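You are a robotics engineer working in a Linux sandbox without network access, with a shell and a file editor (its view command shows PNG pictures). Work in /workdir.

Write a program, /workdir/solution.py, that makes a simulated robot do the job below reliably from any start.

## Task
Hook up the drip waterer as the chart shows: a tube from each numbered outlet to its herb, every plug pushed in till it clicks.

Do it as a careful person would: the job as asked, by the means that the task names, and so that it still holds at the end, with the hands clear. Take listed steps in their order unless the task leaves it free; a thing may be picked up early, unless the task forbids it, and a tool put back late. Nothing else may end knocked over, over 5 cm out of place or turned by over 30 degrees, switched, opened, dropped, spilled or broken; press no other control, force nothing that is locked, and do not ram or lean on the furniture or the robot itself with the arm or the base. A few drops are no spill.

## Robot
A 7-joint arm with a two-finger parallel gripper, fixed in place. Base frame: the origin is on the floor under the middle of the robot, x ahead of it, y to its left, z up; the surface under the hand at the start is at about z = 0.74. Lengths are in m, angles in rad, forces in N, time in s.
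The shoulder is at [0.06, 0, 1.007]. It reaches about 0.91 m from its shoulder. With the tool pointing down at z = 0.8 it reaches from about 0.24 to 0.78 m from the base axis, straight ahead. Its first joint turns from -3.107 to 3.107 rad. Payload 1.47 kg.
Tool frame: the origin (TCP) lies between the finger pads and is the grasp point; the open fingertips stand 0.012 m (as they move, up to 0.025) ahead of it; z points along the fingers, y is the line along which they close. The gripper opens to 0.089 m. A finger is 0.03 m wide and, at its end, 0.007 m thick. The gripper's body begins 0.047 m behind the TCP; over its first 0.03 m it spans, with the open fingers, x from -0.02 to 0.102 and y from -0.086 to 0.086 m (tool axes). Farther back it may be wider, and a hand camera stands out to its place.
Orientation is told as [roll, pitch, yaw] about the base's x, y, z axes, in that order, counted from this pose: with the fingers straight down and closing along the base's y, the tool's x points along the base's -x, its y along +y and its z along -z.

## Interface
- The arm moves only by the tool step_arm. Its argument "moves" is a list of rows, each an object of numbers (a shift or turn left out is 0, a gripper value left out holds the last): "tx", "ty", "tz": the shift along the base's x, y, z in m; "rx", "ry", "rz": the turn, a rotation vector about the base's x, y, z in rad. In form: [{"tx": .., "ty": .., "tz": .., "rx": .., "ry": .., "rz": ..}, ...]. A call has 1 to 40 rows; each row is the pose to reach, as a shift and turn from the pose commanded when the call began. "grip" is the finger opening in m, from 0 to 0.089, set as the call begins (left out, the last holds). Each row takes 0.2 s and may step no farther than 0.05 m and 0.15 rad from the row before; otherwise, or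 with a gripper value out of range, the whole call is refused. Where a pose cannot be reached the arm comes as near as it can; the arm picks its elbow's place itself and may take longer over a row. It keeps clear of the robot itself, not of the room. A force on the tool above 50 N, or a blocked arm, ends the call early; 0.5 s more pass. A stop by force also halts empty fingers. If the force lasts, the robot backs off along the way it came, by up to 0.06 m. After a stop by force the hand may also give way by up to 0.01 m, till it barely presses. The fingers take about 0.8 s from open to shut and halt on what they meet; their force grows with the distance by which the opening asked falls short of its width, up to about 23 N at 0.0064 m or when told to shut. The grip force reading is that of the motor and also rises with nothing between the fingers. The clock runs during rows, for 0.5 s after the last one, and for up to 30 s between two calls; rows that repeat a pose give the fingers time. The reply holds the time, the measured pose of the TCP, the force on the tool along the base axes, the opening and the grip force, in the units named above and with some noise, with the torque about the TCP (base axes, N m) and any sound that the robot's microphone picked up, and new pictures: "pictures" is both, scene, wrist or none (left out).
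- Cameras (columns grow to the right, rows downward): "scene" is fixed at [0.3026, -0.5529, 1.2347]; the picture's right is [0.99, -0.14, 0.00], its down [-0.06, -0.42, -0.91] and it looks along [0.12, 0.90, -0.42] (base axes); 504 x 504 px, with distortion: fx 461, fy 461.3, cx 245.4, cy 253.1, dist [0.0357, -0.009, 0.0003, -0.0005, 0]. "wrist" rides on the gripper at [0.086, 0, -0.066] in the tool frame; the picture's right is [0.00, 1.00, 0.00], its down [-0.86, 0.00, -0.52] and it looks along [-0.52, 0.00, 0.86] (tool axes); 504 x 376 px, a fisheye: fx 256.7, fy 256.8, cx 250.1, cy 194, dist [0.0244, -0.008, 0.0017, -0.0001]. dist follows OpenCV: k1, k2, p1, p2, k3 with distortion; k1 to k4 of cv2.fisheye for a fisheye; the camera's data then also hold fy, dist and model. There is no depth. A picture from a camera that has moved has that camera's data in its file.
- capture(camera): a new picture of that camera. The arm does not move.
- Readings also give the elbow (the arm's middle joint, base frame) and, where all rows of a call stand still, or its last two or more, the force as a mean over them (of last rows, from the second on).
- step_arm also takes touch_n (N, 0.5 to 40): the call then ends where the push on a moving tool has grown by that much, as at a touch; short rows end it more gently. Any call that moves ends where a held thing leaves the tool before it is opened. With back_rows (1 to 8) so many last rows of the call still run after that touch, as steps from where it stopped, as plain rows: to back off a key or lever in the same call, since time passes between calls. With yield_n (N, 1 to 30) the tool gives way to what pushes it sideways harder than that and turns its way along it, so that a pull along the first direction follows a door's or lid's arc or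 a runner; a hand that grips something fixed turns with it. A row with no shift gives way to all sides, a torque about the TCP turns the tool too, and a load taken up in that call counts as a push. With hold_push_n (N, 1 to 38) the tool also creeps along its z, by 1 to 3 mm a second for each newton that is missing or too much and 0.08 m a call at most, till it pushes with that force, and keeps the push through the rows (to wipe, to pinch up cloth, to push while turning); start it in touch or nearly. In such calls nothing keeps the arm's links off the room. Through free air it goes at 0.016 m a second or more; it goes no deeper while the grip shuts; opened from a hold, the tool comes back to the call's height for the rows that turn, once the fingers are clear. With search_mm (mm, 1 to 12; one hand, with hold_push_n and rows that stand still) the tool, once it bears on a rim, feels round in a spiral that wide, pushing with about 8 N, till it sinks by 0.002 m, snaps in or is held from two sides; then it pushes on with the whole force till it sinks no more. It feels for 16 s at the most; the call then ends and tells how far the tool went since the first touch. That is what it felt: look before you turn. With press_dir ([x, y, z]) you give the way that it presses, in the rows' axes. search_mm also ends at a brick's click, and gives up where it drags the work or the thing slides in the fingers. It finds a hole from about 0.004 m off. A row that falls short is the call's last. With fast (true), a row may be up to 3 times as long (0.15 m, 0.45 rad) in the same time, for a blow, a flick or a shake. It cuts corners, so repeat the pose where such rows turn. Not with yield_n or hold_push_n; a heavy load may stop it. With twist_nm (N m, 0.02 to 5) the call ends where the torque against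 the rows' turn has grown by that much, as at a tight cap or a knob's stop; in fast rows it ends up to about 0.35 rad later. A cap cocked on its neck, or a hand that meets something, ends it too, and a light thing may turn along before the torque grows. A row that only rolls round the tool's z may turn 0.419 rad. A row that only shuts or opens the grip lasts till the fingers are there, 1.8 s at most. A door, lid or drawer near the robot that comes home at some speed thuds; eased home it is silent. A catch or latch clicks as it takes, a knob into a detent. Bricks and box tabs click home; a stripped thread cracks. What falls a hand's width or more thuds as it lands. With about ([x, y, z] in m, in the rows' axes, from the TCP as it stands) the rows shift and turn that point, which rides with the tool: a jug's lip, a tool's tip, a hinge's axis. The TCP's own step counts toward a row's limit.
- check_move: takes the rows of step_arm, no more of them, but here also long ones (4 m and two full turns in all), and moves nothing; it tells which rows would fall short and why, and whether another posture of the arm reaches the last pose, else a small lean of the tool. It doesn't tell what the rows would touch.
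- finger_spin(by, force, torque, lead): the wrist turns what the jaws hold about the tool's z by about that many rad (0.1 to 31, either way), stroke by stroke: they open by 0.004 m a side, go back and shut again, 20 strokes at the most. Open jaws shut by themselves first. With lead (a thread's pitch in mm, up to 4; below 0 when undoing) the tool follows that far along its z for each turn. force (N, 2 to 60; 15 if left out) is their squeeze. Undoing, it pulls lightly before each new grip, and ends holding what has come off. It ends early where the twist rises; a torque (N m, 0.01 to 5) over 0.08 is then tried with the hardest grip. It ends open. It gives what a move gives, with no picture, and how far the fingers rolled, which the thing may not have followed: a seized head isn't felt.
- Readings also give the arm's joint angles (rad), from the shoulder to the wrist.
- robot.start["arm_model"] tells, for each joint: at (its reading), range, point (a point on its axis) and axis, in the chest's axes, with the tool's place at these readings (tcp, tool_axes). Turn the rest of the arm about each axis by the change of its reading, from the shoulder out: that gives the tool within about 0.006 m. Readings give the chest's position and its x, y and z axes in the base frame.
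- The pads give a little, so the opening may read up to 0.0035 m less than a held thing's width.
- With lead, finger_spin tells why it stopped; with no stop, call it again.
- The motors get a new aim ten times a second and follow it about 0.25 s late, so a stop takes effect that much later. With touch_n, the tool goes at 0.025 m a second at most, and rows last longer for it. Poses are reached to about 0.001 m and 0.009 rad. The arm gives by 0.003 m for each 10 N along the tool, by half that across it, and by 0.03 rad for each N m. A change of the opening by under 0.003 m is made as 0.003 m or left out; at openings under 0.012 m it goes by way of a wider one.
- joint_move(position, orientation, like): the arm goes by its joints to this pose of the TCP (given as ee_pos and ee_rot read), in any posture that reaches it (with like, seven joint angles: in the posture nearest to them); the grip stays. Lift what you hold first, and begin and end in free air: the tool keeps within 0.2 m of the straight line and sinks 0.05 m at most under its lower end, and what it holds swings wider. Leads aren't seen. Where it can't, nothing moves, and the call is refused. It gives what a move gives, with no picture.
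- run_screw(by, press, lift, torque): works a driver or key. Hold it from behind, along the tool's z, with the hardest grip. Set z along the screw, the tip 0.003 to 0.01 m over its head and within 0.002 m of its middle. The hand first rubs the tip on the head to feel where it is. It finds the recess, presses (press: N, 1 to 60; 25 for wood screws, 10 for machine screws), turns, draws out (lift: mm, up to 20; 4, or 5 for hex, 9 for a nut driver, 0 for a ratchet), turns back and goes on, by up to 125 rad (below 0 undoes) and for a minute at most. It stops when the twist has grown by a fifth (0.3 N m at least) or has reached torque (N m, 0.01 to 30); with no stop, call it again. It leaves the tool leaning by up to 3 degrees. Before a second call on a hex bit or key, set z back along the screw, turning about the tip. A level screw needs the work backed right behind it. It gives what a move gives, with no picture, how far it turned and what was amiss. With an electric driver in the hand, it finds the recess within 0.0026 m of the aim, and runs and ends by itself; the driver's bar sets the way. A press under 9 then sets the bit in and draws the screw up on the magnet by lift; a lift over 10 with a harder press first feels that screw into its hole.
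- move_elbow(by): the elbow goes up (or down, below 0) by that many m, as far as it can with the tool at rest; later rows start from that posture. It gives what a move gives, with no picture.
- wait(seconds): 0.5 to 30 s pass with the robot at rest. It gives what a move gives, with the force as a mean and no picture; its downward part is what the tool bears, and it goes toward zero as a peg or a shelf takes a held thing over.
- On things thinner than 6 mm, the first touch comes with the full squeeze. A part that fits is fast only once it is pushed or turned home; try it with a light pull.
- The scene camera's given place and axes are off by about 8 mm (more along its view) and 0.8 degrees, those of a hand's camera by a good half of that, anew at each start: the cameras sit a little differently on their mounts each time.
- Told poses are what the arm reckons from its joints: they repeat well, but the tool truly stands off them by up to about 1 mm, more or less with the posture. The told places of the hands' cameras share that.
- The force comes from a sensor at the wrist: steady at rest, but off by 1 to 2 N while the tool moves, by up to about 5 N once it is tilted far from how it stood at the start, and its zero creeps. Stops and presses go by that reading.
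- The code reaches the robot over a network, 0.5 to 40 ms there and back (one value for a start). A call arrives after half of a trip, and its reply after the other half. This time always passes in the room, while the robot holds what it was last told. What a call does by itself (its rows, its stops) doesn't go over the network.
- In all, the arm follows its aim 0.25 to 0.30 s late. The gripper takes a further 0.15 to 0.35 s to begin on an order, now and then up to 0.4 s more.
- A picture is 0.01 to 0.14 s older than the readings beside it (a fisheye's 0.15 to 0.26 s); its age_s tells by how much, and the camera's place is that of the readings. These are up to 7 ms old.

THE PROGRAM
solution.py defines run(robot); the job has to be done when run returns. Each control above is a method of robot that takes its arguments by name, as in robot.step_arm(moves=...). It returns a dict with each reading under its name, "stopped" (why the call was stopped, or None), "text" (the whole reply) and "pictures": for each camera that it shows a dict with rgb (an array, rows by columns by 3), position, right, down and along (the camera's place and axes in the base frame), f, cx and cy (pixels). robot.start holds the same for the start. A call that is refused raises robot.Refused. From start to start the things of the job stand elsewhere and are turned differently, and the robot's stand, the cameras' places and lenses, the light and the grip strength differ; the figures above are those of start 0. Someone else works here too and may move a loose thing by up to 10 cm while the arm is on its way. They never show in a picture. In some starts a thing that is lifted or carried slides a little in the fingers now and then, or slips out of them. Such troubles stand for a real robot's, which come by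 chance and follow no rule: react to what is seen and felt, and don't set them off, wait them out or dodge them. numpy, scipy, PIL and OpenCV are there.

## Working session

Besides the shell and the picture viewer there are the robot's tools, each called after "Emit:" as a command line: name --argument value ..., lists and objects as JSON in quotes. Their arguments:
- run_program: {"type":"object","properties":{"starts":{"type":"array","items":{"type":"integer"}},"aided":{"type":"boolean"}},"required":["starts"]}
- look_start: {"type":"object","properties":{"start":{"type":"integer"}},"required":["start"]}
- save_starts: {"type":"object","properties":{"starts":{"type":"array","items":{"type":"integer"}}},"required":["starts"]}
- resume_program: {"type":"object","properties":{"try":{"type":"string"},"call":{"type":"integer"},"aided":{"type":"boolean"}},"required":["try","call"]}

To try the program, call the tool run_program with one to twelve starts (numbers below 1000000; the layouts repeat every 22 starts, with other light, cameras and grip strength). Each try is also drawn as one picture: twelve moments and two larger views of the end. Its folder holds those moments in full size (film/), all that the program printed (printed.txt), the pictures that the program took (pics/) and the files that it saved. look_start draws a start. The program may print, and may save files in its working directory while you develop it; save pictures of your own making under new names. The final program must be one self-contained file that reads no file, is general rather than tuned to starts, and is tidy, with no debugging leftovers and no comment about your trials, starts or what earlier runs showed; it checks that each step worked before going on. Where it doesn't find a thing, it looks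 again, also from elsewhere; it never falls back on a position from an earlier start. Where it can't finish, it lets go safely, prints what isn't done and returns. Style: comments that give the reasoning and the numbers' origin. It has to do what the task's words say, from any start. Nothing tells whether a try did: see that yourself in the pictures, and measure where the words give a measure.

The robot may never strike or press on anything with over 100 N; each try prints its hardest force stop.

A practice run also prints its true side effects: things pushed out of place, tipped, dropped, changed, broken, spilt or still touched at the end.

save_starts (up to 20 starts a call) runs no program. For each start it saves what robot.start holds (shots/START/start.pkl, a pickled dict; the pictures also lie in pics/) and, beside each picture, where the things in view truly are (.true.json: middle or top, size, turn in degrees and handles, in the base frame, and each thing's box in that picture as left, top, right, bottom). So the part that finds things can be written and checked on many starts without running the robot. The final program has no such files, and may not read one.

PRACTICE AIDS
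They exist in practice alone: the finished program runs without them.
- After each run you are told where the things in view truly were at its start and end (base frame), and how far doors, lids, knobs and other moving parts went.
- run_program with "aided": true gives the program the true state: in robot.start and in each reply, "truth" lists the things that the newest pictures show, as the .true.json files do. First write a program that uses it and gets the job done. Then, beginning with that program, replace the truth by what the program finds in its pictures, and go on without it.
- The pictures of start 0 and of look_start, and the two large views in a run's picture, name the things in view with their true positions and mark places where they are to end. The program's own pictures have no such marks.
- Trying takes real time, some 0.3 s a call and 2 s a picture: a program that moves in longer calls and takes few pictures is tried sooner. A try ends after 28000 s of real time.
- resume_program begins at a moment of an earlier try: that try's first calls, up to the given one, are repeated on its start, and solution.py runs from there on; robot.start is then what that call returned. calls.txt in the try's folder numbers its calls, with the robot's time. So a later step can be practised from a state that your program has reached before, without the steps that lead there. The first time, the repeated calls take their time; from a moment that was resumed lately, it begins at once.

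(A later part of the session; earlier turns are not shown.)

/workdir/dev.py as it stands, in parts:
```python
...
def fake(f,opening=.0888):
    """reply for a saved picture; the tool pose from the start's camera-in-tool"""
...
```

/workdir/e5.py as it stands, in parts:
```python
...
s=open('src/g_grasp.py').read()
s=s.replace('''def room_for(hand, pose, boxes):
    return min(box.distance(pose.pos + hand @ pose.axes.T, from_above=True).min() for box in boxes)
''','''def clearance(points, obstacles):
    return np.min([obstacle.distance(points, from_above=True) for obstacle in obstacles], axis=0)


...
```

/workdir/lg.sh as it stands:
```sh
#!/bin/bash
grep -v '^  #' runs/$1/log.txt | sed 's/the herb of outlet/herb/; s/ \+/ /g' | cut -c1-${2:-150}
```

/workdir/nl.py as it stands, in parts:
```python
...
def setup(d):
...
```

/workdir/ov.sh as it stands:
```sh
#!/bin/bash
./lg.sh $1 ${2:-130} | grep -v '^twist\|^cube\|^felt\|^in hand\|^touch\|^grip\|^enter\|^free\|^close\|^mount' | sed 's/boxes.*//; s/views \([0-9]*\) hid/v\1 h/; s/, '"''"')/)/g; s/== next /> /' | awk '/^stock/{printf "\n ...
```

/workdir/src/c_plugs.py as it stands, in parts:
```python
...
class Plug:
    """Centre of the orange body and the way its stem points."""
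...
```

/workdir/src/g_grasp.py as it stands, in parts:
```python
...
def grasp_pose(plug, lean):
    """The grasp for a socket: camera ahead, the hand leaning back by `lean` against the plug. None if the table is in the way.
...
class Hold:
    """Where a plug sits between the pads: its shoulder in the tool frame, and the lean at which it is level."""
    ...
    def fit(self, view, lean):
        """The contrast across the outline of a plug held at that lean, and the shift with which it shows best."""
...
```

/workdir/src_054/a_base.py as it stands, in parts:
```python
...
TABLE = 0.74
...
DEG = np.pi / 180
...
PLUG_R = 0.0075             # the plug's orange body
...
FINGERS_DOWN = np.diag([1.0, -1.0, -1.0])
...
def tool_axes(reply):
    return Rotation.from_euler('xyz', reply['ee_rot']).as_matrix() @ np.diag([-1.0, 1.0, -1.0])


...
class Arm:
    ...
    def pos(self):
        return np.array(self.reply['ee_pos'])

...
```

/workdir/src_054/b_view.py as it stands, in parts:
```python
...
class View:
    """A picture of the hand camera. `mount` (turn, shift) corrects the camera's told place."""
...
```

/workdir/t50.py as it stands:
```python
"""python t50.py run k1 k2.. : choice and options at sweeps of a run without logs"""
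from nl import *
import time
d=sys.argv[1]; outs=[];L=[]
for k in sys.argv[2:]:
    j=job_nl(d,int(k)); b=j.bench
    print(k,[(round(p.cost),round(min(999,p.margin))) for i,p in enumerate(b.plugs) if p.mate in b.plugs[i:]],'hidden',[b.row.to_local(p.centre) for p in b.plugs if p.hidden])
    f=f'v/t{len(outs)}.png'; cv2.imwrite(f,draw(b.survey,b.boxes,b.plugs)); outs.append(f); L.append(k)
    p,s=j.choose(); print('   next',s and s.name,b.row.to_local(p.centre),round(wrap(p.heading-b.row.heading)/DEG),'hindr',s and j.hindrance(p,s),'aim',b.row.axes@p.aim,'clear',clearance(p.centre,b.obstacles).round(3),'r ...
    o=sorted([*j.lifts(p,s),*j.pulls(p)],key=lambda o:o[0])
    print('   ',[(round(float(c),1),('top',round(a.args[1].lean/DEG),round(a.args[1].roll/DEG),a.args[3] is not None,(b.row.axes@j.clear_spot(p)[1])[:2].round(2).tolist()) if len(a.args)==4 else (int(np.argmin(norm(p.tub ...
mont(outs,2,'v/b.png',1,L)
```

View /workdir/v/a.png

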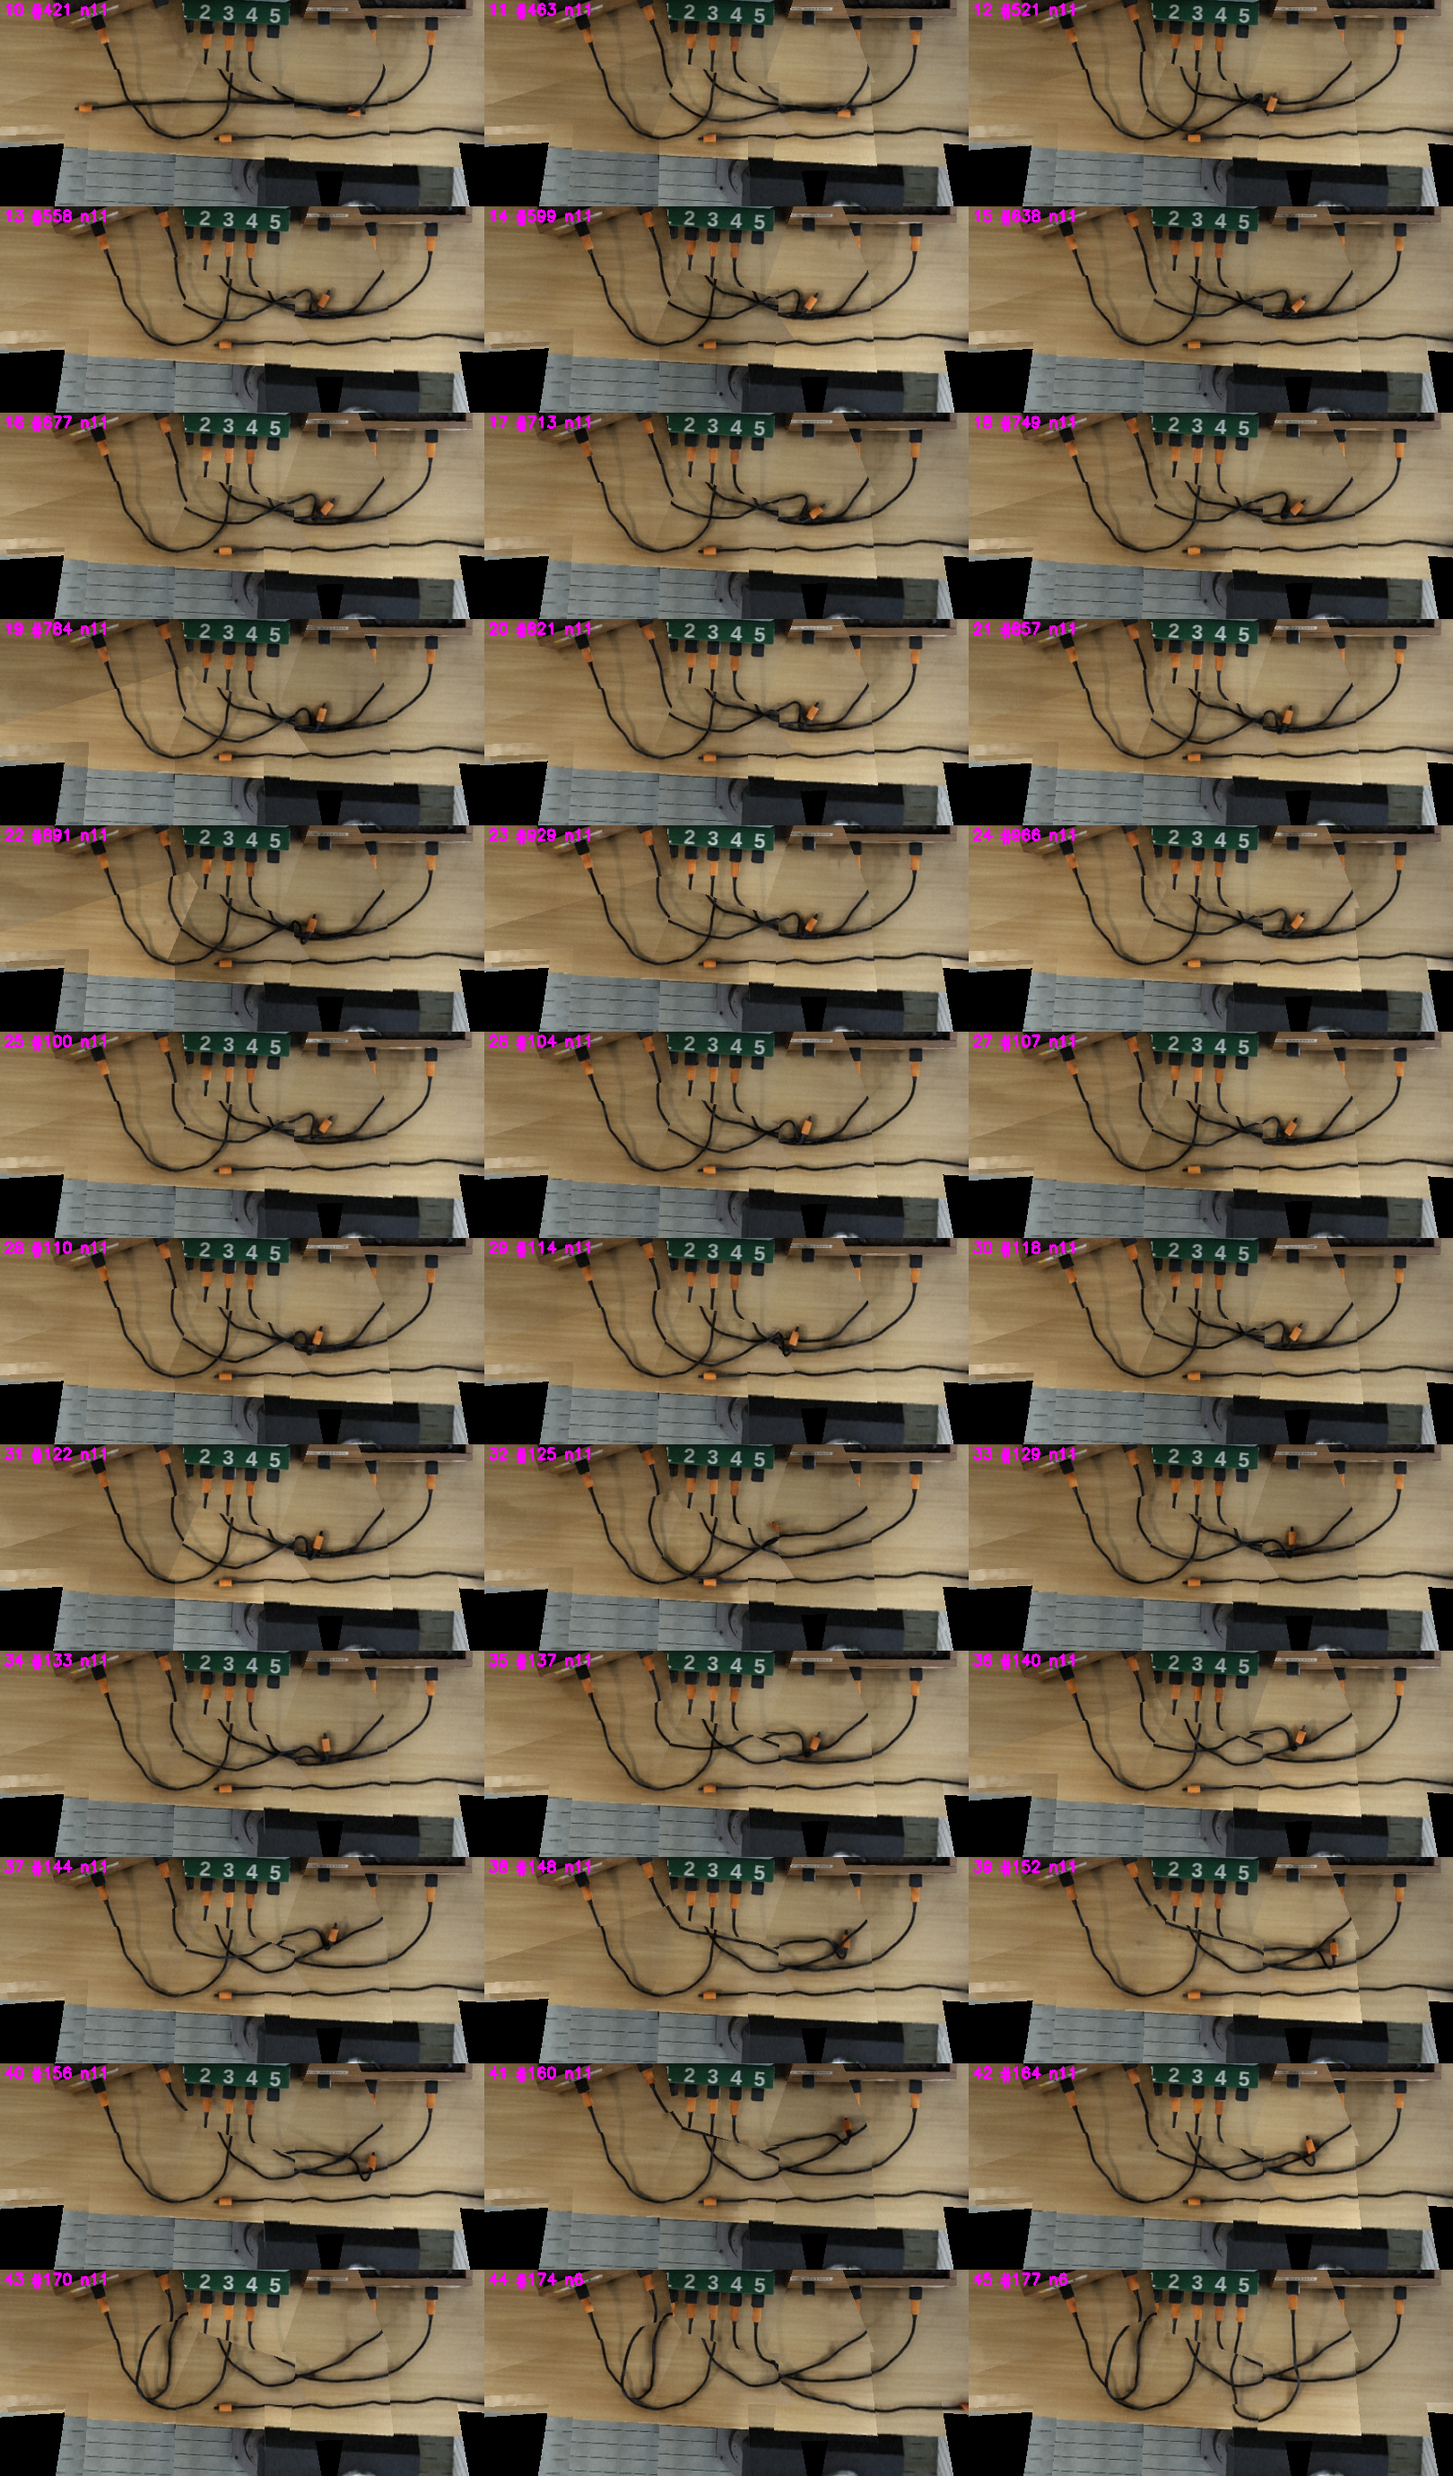

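```bash
cd /workdir; sed -i "s/round(wrap(p.heading-b.row.heading)\/DEG),'hindr'/round(wrap(p.heading-b.row.heading)\/DEG),'pitch',round(p.pitch\/DEG),'hindr'/" t50.py; timeout 560 python t50.py 054_start72 11 12 13 16 19 33 39 42
```

```text
11 [(42, 26), (39, 26), (37, 20), (36, 45), (45, 20)] hidden [array([-0.231, -0.575,  0.743])]
   next outlet 1 [-0.18  -0.28   0.747] -98 pitch -7 hindr 1.0 aim [0. 0. 0.] clear 0.14 reach 0.261
    [(0.9, ('top', 0, 0, True, [0.1, 0.05])), (1.6, (24, [0.06, 0.04])), (1.8, (41, [0.03, 0.1])), (1.9, (20, [-0.01, 0.12])), (1.9, (31, [-0.03, 0.12])), (2.4, ('top', 0, 0, False, [0.1, 0.05]))]
12 [(49, 27), (41, 52), (40, 47), (63, 60), (47, 27)] hidden [array([-0.234, -0.575,  0.743])]
   next outlet 1 [-0.156 -0.161  0.757] -19 pitch -11 hindr 1.0 aim [0. 0. 0.] clear 0.153 reach 0.31
    [(0.3, ('top', 0, 0, True, [0.06, -0.05])), (1.9, ('top', 0, 0, False, [0.06, -0.05])), (2.4, (39, [0.08, -0.0])), (4.2, (37, [0.1, 0.01])), (4.4, (4, [-0.03, 0.12])), (4.9, (30, [0.1, 0.03]))]
13 [(40, 43), (39, 57), (36, 36), (85, 43), (46, 36)] hidden [array([-0.232, -0.574,  0.743])]
   next outlet 1 [-0.137 -0.203  0.75 ] -33 pitch -17 hindr 0.044456599238381495 aim [0. 0. 0.] clear 0.139 reach 0.314
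    [(0.1, ('top', 0, 0, True, [0.02, -0.01])), (1.5, (21, [0.04, 0.02])), (1.5, (24, [0.04, 0.02])), (1.6, (36, [0.02, 0.02])), (1.7, (38, [0.04, 0.02])), (1.7, ('top', 0, 0, False, [0.02, -0.01]))]
16 [(44, 45), (39, 47), (38, 41), (102, 24), (45, 24)] hidden [array([-0.236, -0.574,  0.743])]
   next outlet 1 [-0.139 -0.21   0.751] -41 pitch -13 hindr 0.04982106778594168 aim [0. 0. 0.] clear 0.137 reach 0.31
    [(0.1, ('top', 0, 0, True, [0.02, -0.01])), (1.6, (35, [0.02, 0.02])), (1.6, (37, [0.04, 0.02])), (1.7, ('top', 0, 0, False, [0.02, -0.01])), (4.7, (3, [0.02, 0.02])), (5.5, (18, [0.02, 0.04]))]
19 [(41, 44), (41, 44), (39, 20), (104, 20), (45, 20)] hidden [array([-0.233, -0.574,  0.743])]
   next outlet 1 [-0.141 -0.198  0.747] -16 pitch -11 hindr 0.3431890534701255 aim [0. 0. 0.] clear 0.143 reach 0.312
    [(0.1, ('top', 0, 0, True, [0.03, -0.02])), (1.5, (16, [0.02, 0.02])), (1.5, (17, [0.02, 0.02])), (1.7, (35, [0.06, -0.0])), (1.9, (37, [0.06, 0.02])), (2.0, ('top', 0, 0, False, [0.03, -0.02]))]
33 [(46, 48), (40, 53), (39, 36), (73, 51), (47, 36)] hidden [array([-0.233, -0.575,  0.743])]
   next outlet 1 [-0.137 -0.203  0.749] 5 pitch -21 hindr 1.0 aim [0. 0. 0.] clear 0.139 reach 0.314
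    [(0.2, ('top', 0, 0, True, [0.04, -0.02])), (1.5, (22, [0.04, 0.02])), (1.7, (38, [0.06, -0.0])), (2.2, (37, [0.06, -0.0])), (4.6, (14, [0.04, -0.02])), (5.2, (30, [-0.05, 0.16]))]
39 [(48, 20), (43, 20), (39, 39), (67, 58), (45, 39)] hidden [array([-0.232, -0.574,  0.743])]
   next outlet 1 [-0.132 -0.291  0.752] -4 pitch -32 hindr 1.0 aim [0. 0. 0.] clear 0.091 reach 0.308
    [(0.3, ('top', 0, 0, True, [0.01, -0.02])), (4.9, (5, [0.04, 0.08])), (5.1, (10, [0.04, 0.08])), (6.4, (19, [0.1, 0.01])), (inf, ('top', 0, 0, False, [0.01, -0.02]))]
42 [(49, 21), (39, 21), (39, 36), (67, 59), (45, 36)] hidden [array([-0.236, -0.575,  0.743])]
   next outlet 1 [-0.114 -0.241  0.75 ] 20 pitch -24 hindr 1.0 aim [0. 0. 0.] clear 0.098 reach 0.329
    [(0.2, ('top', 0, 0, True, [0.02, 0.02])), (3.9, (3, [0.02, 0.06])), (5.3, (13, [0.04, 0.02])), (5.6, (21, [0.08, -0.0])), (inf, ('top', 0, 0, False, [0.02, 0.02]))]
```

```bash
cd /workdir; ls runs/054_start72/pics | grep png | sort -n | awk -F_ '$1>455 && $1<680' | tr '\n' ' '; echo; sed -n '468,640p' runs/054_start72/calls.txt | awk '{printf "%s:%s%s ",$1,$2,($4=="step_arm"?"":"/"$4)}'; cat mont.py
```

```text
463_wrist.png 464_wrist.png 465_wrist.png 466_wrist.png 467_wrist.png 468_wrist.png 471_wrist.png 472_wrist.png 473_wrist.png 474_wrist.png 475_wrist.png 479_wrist.png 480_wrist.png 493_wrist.png 494_wrist.png 521_wrist.png 522_wrist.png 523_wrist.png 524_wrist.png 525_wrist.png 526_wrist.png 527_wrist.png 528_wrist.png 529_wrist.png 530_wrist.png 531_wrist.png 534_wrist.png 535_wrist.png 549_wrist.png 558_wrist.png 559_wrist.png 560_wrist.png 561_wrist.png 562_wrist.png 563_wrist.png 566_wrist.png 567_wrist.png 568_wrist.png 569_wrist.png 570_wrist.png 573_wrist.png 574_wrist.png 575_wrist.png 576_wrist.png 590_wrist.png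 599_wrist.png 600_wrist.png 601_wrist.png 602_wrist.png 603_wrist.png 604_wrist.png 607_wrist.png 608_wrist.png 609_wrist.png 610_wrist.png 611_wrist.png 614_wrist.png 616_wrist.png 629_wrist.png 638_wrist.png 639_wrist.png 640_wrist.png 641_wrist.png 642_wrist.png 643_wrist.png 646_wrist.png 647_wrist.png 648_wrist.png 649_wrist.png 650_wrist.png 653_wrist.png 654_wrist.png 668_wrist.png 677_wrist.png 678_wrist.png 679_wrist.png 
468:1337.0 469:1339.2 470:1341.1 471:1342.7 472:1346.9 473:1349.1 474:1351.7 475:1353.8 476:1357.6 477:1368.0 478:1370.7/joint_move 479:1374.9 480:1377.1 481:1378.9 482:1380.6 483:1382.7 484:1384.1 485:1385.2 486:1388.8 487:1390.0 488:1391.3 489:1392.4 490:1394.0 491:1395.4 492:1396.5 493:1398.0 494:1399.4 495:1400.5 496:1401.6 497:1402.8 498:1403.9 499:1405.0 500:1406.1 501:1409.7/wait 502:1411.8 503:1413.6 504:1415.7 505:1418.3 506:1420.5 507:1422.0 508:1425.0 509:1428.5/joint_move 510:1430.5 511:1432.6 512:1435.2 513:1437.4 514:1441.2 515:1451.8 516:1454.3/joint_move 517:1458.0 518:1459.4 519:1461.3 520:1463.4 521:1465.3 522:1467.0 523:1469.3 524:1470.5 525:1472.0 526:1473.3 527:1474.5 528:1476.0 529:1477.5 530:1479.2 531:1480.6 532:1481.8 533:1483.3 534:1484.9 535:1486.1 536:1487.2 537:1488.3 538:1489.4 539:1490.6 540:1491.7 541:1495.2/wait 542:1497.3 543:1499.1 544:1501.3 545:1503.4 546:1505.6 547:1507.2 548:1510.3 549:1513.8/joint_move 550:1515.7 551:1517.9 552:1520.5 553:1522.7 554:1526.4 555:1536.5 556:1539.8/joint_move 557:1543.9 558:1545.3 559:1547.1 560:1548.8 561:1551.0 562:1552.3 563:1553.8 564:1555.6 565:1556.7 566:1558.2 567:1559.7 568:1561.2 569:1562.8 570:1563.9 571:1565.4 572:1566.8 573:1567.9 574:1569.0 575:1570.2 576:1571.3 577:1572.4 578:1573.5 579:1577.0/wait 580:1579.2 581:1580.9 582:1583.1 583:1585.6 584:1587.6 585:1589.2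 586:1592.3 587:1595.9/joint_move 588:1597.8 589:1600.0 590:1602.5 591:1604.7 592:1608.5 593:1616.3 594:1618.9/joint_move 595:1623.6 596:1625.0 597:1626.8 598:1628.5 599:1630.8 600:1631.9 601:1633.4 602:1635.0 603:1636.2 604:1637.7 605:1639.0 606:1640.6 607:1642.0 608:1643.1 609:1644.6 610:1646.2 611:1647.3 612:1648.4 613:1649.5 614:1650.7 615:1651.8 616:1652.9 617:1656.4/wait 618:1658.5 619:1660.3 620:1662.5 621:1664.9 622:1667.0 623:1668.6 624:1671.7 625:1673.6/joint_move 626:1675.6 627:1677.8 628:1680.3 629:1682.5 630:1686.3 631:1695.3 632:1697.9/joint_move 633:1702.7 634:1704.4 635:1705.8 636:1707.6 637:1709.4 638:1711.7 639:1712.8 640:1714.2 import sys,cv2,numpy as np
def mont(files,cols,out,scale=1,labels=None):
    ims=[cv2.imread(f) if isinstance(f,str) else f for f in files]
    ims=[cv2.resize(i,None,fx=scale,fy=scale,interpolation=cv2.INTER_CUBIC if scale>1 else cv2.INTER_AREA) for i in ims]
    h=max(i.shape[0] for i in ims);w=max(i.shape[1] for i in ims)
    rows=(len(ims)+cols-1)//cols
    M=np.zeros((rows*h,cols*w,3),np.uint8)
    for k,i in enumerate(ims):
        i=i.copy()
        if labels: cv2.putText(i,str(labels[k]),(3,14),0,0.5,(255,0,255),1)
        M[k//cols*h:k//cols*h+i.shape[0],k%cols*w:k%cols*w+i.shape[1]]=i
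    cv2.imwrite(out,M)
if __name__=='__main__':
    mont(sys.argv[4:],int(sys.argv[2]),sys.argv[1],float(sys.argv[3]),[f.split('/')[-1] for f in sys.argv[4:]])
```

```bash
cd /workdir; P=runs/054_start72/pics; python mont.py v/a.png 4 0.8 $(for n in 479 480 493 494 534 535 549 573 574 575 576 590 614 616 629 668; do echo $P/${n}_wrist.png; done)
```

```text
(no output)
```

View /workdir/v/a.png

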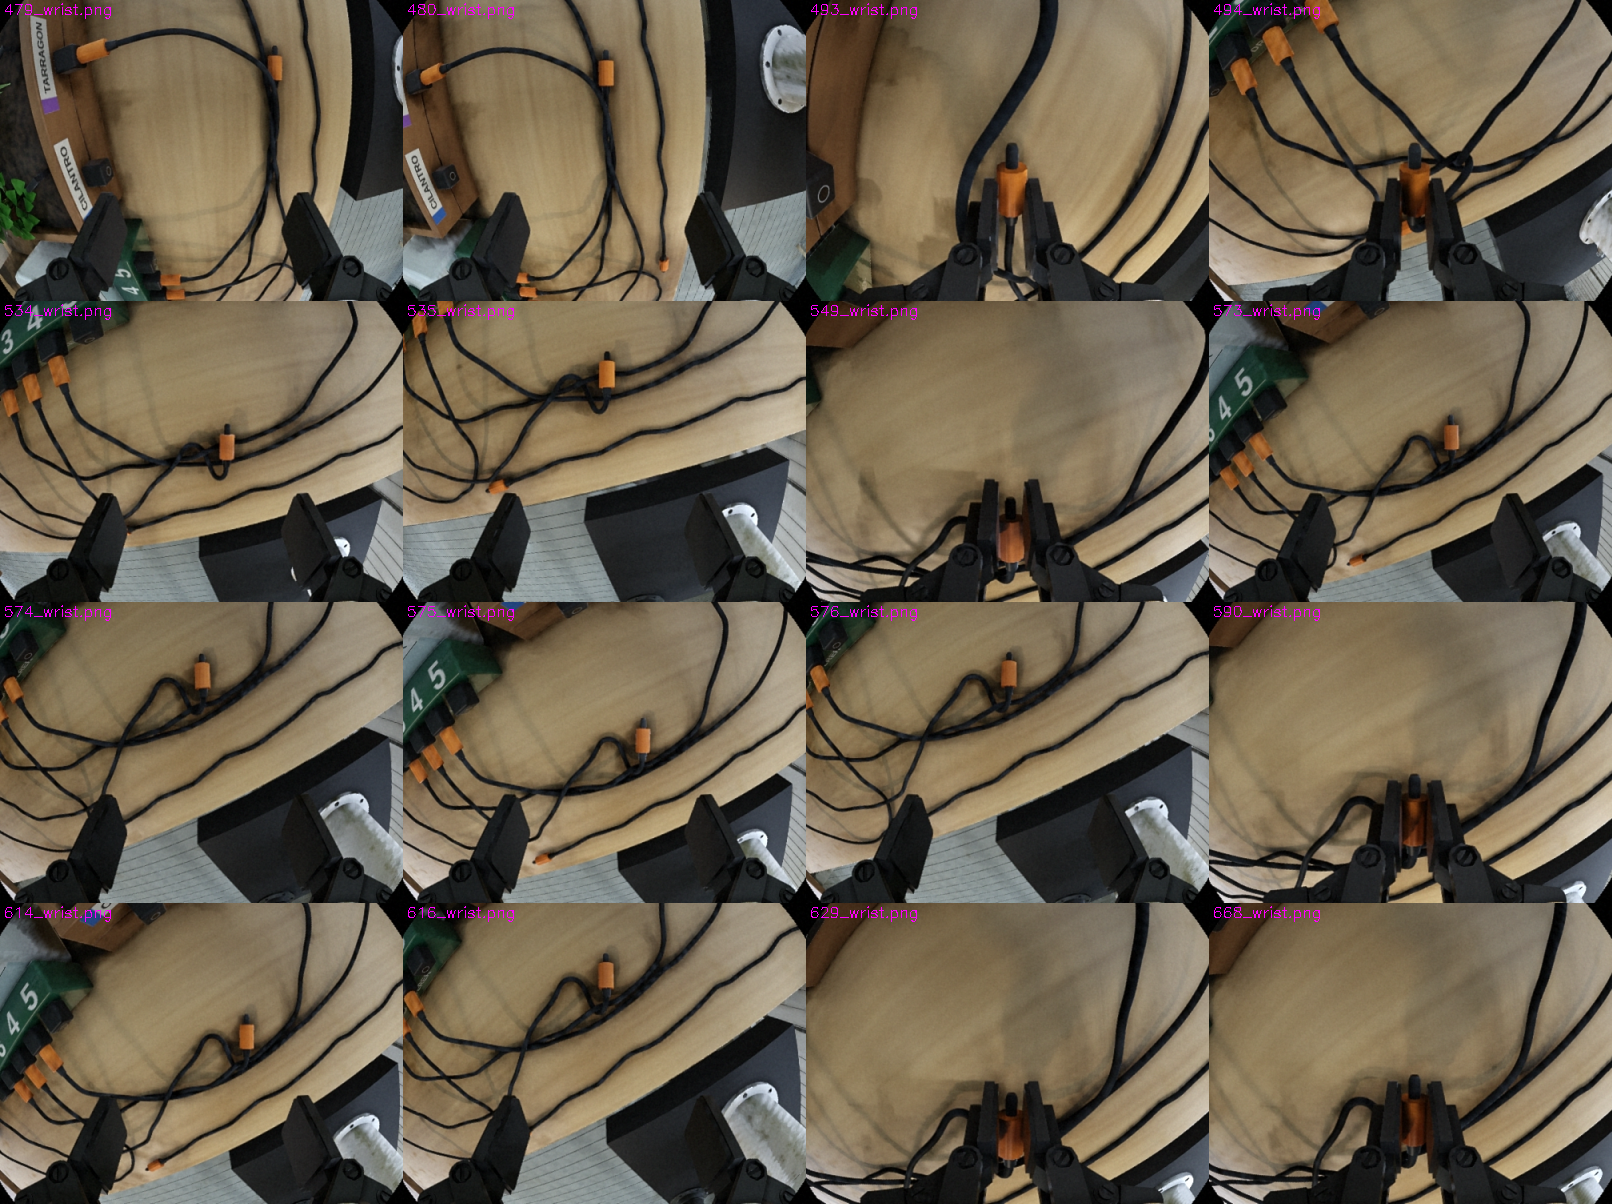

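```bash
cd /workdir; cat runs/04[4-9]_*/log.txt runs/05[0-3]_*/log.txt 2>/dev/null | grep '^SETBACK' | sort | uniq -c | sort -rn; ls -d runs/04[4-9]_* runs/05[0-3]_* | wc -l; grep -l 'tube caught' runs/0[345]*/log.txt; cat > t52.py <<'E'
from nl import *
d='054_start72'; o,h,m=setup(d)
import inspect
for n in (493,549,590,629,668,704,740,775,812,848):
    fs=[f for f in glob.glob(f'runs/{d}/pics/*_wrist.png') if abs(int(f.split('/')[-1].split('_')[0])-n)<4]
    for f in fs:
        r=fake(f); v=View(r,m)
        if v.pos[2]>0.9: continue
        hd,ro,pi=Rotation.from_matrix(v.tool_axes@FINGERS_DOWN).as_euler('ZXY'); lean=-pi
        p=Plug([0.4,0,TABLE+PLUG_R],0.0); hold=Hold(grasp_pose(p,lean),p); out=[]
        for back in (0,0.012,0.024):
            H=Hold(grasp_pose(p,lean),p); H.shoulder=H.shoulder-back*H.axis; c,s=H.fit(v,H.lean); out.append((round(float(c),2),round(float(s@H.axis-back)*1000,1)))
        print(f.split('/')[-1],round(lean/DEG),out)
E
python t52.py; grep -n "def fake" -A14 dev.py
```

```text
      8 SETBACK the boxes were not found again
      8 SETBACK a plug could not be gripped anew
      7 SETBACK only 6 of the ten plugs were found
      6 SETBACK a tube could not be gripped
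      3 SETBACK a plug is no longer where it was
      2 SETBACK a plug could not be picked out
      1 SETBACK a tube caught on the way
      1 SETBACK a plug lies where the hand can reach neither it nor its tube
      1 SETBACK a plug did not click into outlet 3
25
runs/037_start45/log.txt
runs/037_start47/log.txt
runs/051_start49/log.txt
493_wrist.png 10 [(0.37, 1.2), (0.12, -12.8), (0.12, -12.8)]
549_wrist.png 10 [(0.08, -8.6), (0.09, -8.8), (0.24, -28.2)]
590_wrist.png 10 [(0.1, -8.2), (0.25, -14.2), (0.25, -14.2)]
629_wrist.png 10 [(0.08, -8.4), (0.24, -24.0), (0.25, -24.2)]
668_wrist.png 10 [(0.1, -9.4), (0.3, -14.0), (0.3, -14.0)]
18:def fake(f,opening=.0888):
19-    """reply for a saved picture; the tool pose from the start's camera-in-tool"""
20-    from scipy.spatial.transform import Rotation as Ro
21-    d=os.path.dirname(f); p=load(f); p0=json.load(open(d+'/000_wrist.json'))
22-    ax=lambda p:np.array([p['right'],p['down'],p['along']]).T
23-    R0=np.diag([-1.,1,-1]); s=int(d.split('start')[1].split('/')[0])
24-    r=pickle.load(open(f'/workdir/shots/{s}/start.pkl','rb')); Rt=Ro.from_euler('xyz',r['ee_rot']).as_matrix()@R0
25-    C=Rt.T@ax(p0); t=(np.array(p0['position'])-r['ee_pos'])@Rt
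26-    R=Ro.from_matrix(ax(p)@C.T).as_matrix()
27-    return dict(pictures=dict(wrist=p),opening=opening,ee_pos=np.array(p['position'])-R@t,ee_rot=Ro.from_matrix(R@R0).as_euler('xyz'))
28-def draw(S,boxes,P,name='no_tube',z=.7428):
29-    M=S.level(name,z)[0]; M=cv2.cvtColor(np.clip(M*200,0,255).astype(np.uint8),cv2.COLOR_GRAY2BGR)
30-    M[~S.on_table()]=(M[~S.on_table()]*[1,.85,.85]).astype(np.uint8)
31-    c=lambda p:(S.cell(np.array(p))[...,::-1]*16).astype(np.int32)
32-    for b in boxes:
```

```bash
cd /workdir; for d in 037_start45 037_start47 051_start49; do ./ov.sh $d 100 | grep -A3 'tube caught' | cut -c1-330; echo; done; for f in $(grep -l 'gripped anew' runs/04[4-9]_*/log.txt runs/05[0-3]_*/log.txt); do echo $f; grep -B9 'gripped anew' $f | grep -v '^  #' | tr '\n' '|' | cut -c1-400; echo; done
```

```text
6 v6 h 0 | > herb 2 [-0.033 -0.298 0.793] -7 0.0 | SETBACK a tube caught on the way
7 v6 h 0 | > herb 2 [-0.133 -0.442 0.746] -90 0.0
8 v6 h 0 | > outlet 2 [-0.153 0.173 0.746] 93 0.42
9 v6 h 0 | > herb 1 [-0.056 0.2 0.747] 72 0.0

6 v6 h 0 | > outlet 3 [-0.169 -0.209 0.747] -92 1.0 | rearrange 0 [(0.55, 'top'), (2.01, 'topX'), (4.76, 51), (5.03, 6), (5.72, 18), (5.74, 10), (6.85, 29 | by top [0.0602 0.0086 0. ] 18 | SETBACK a tube caught on the way
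7 v6 h 0 | > outlet 3 [-0.113 -0.147 0.746] -58 0.0
8 v6 h 0 | > herb 1 [-0.145 0.158 0.746] 87 0.0
9 v6 h 0 | > outlet 1 [-0.177 -0.315 0.746] -95 0.5

15 v6 h 0 | > outlet 1 [-0.134 -0.241 0.745] -26 0.39 | SETBACK a tube caught on the way
16 v6 h 0 | > outlet 1 [-0.118 -0.219 0.744] -37 0.0
17 v6 h 0 | > outlet 5 [-0.188 0.017 0.746] 81 1.0 | rearrange 0 [(0.16, 'top'), (1.64, 6), (1.65, 10), (1.8, 52), (1.92, 'topX'), (2.62, 59), (2.71, 17) | by top [0.0229 0.0166 0. ] -6
18 v6 h 0 | > herb 5 [-0.242 -0.521 0.743] -89 0.0

runs/050_start36/log.txt
touch [0.4 0.1 4.2] True|SETBACK a plug could not be gripped anew|--|grip 0.0144|by top [-0.0245  0.0264  0.    ] -5|SETBACK a plug could not be gripped anew|--|touch [0.2 0.  0.4] True|grip 0.0048|SETBACK a plug could not be gripped anew|--|grip 0.0144|by top [-0.0114 -0.0383  0.    ] 13|SETBACK a plug could not be gripped anew|--|grip 0.0141|by top [-0.0166 -0.0269  0.    ] 9|SETBACK a plug coul

runs/050_start50/log.txt
grip 0.0147|in hand 0.16 12.0 0.4|touch [0.8 0.6 5.2] True|SETBACK a plug could not be gripped anew|--|touch [0.4 0.3 5. ] True|SETBACK a plug could not be gripped anew|

runs/051_start49/log.txt
touch [-0.   0.3  5. ] True|SETBACK a plug could not be gripped anew|
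```

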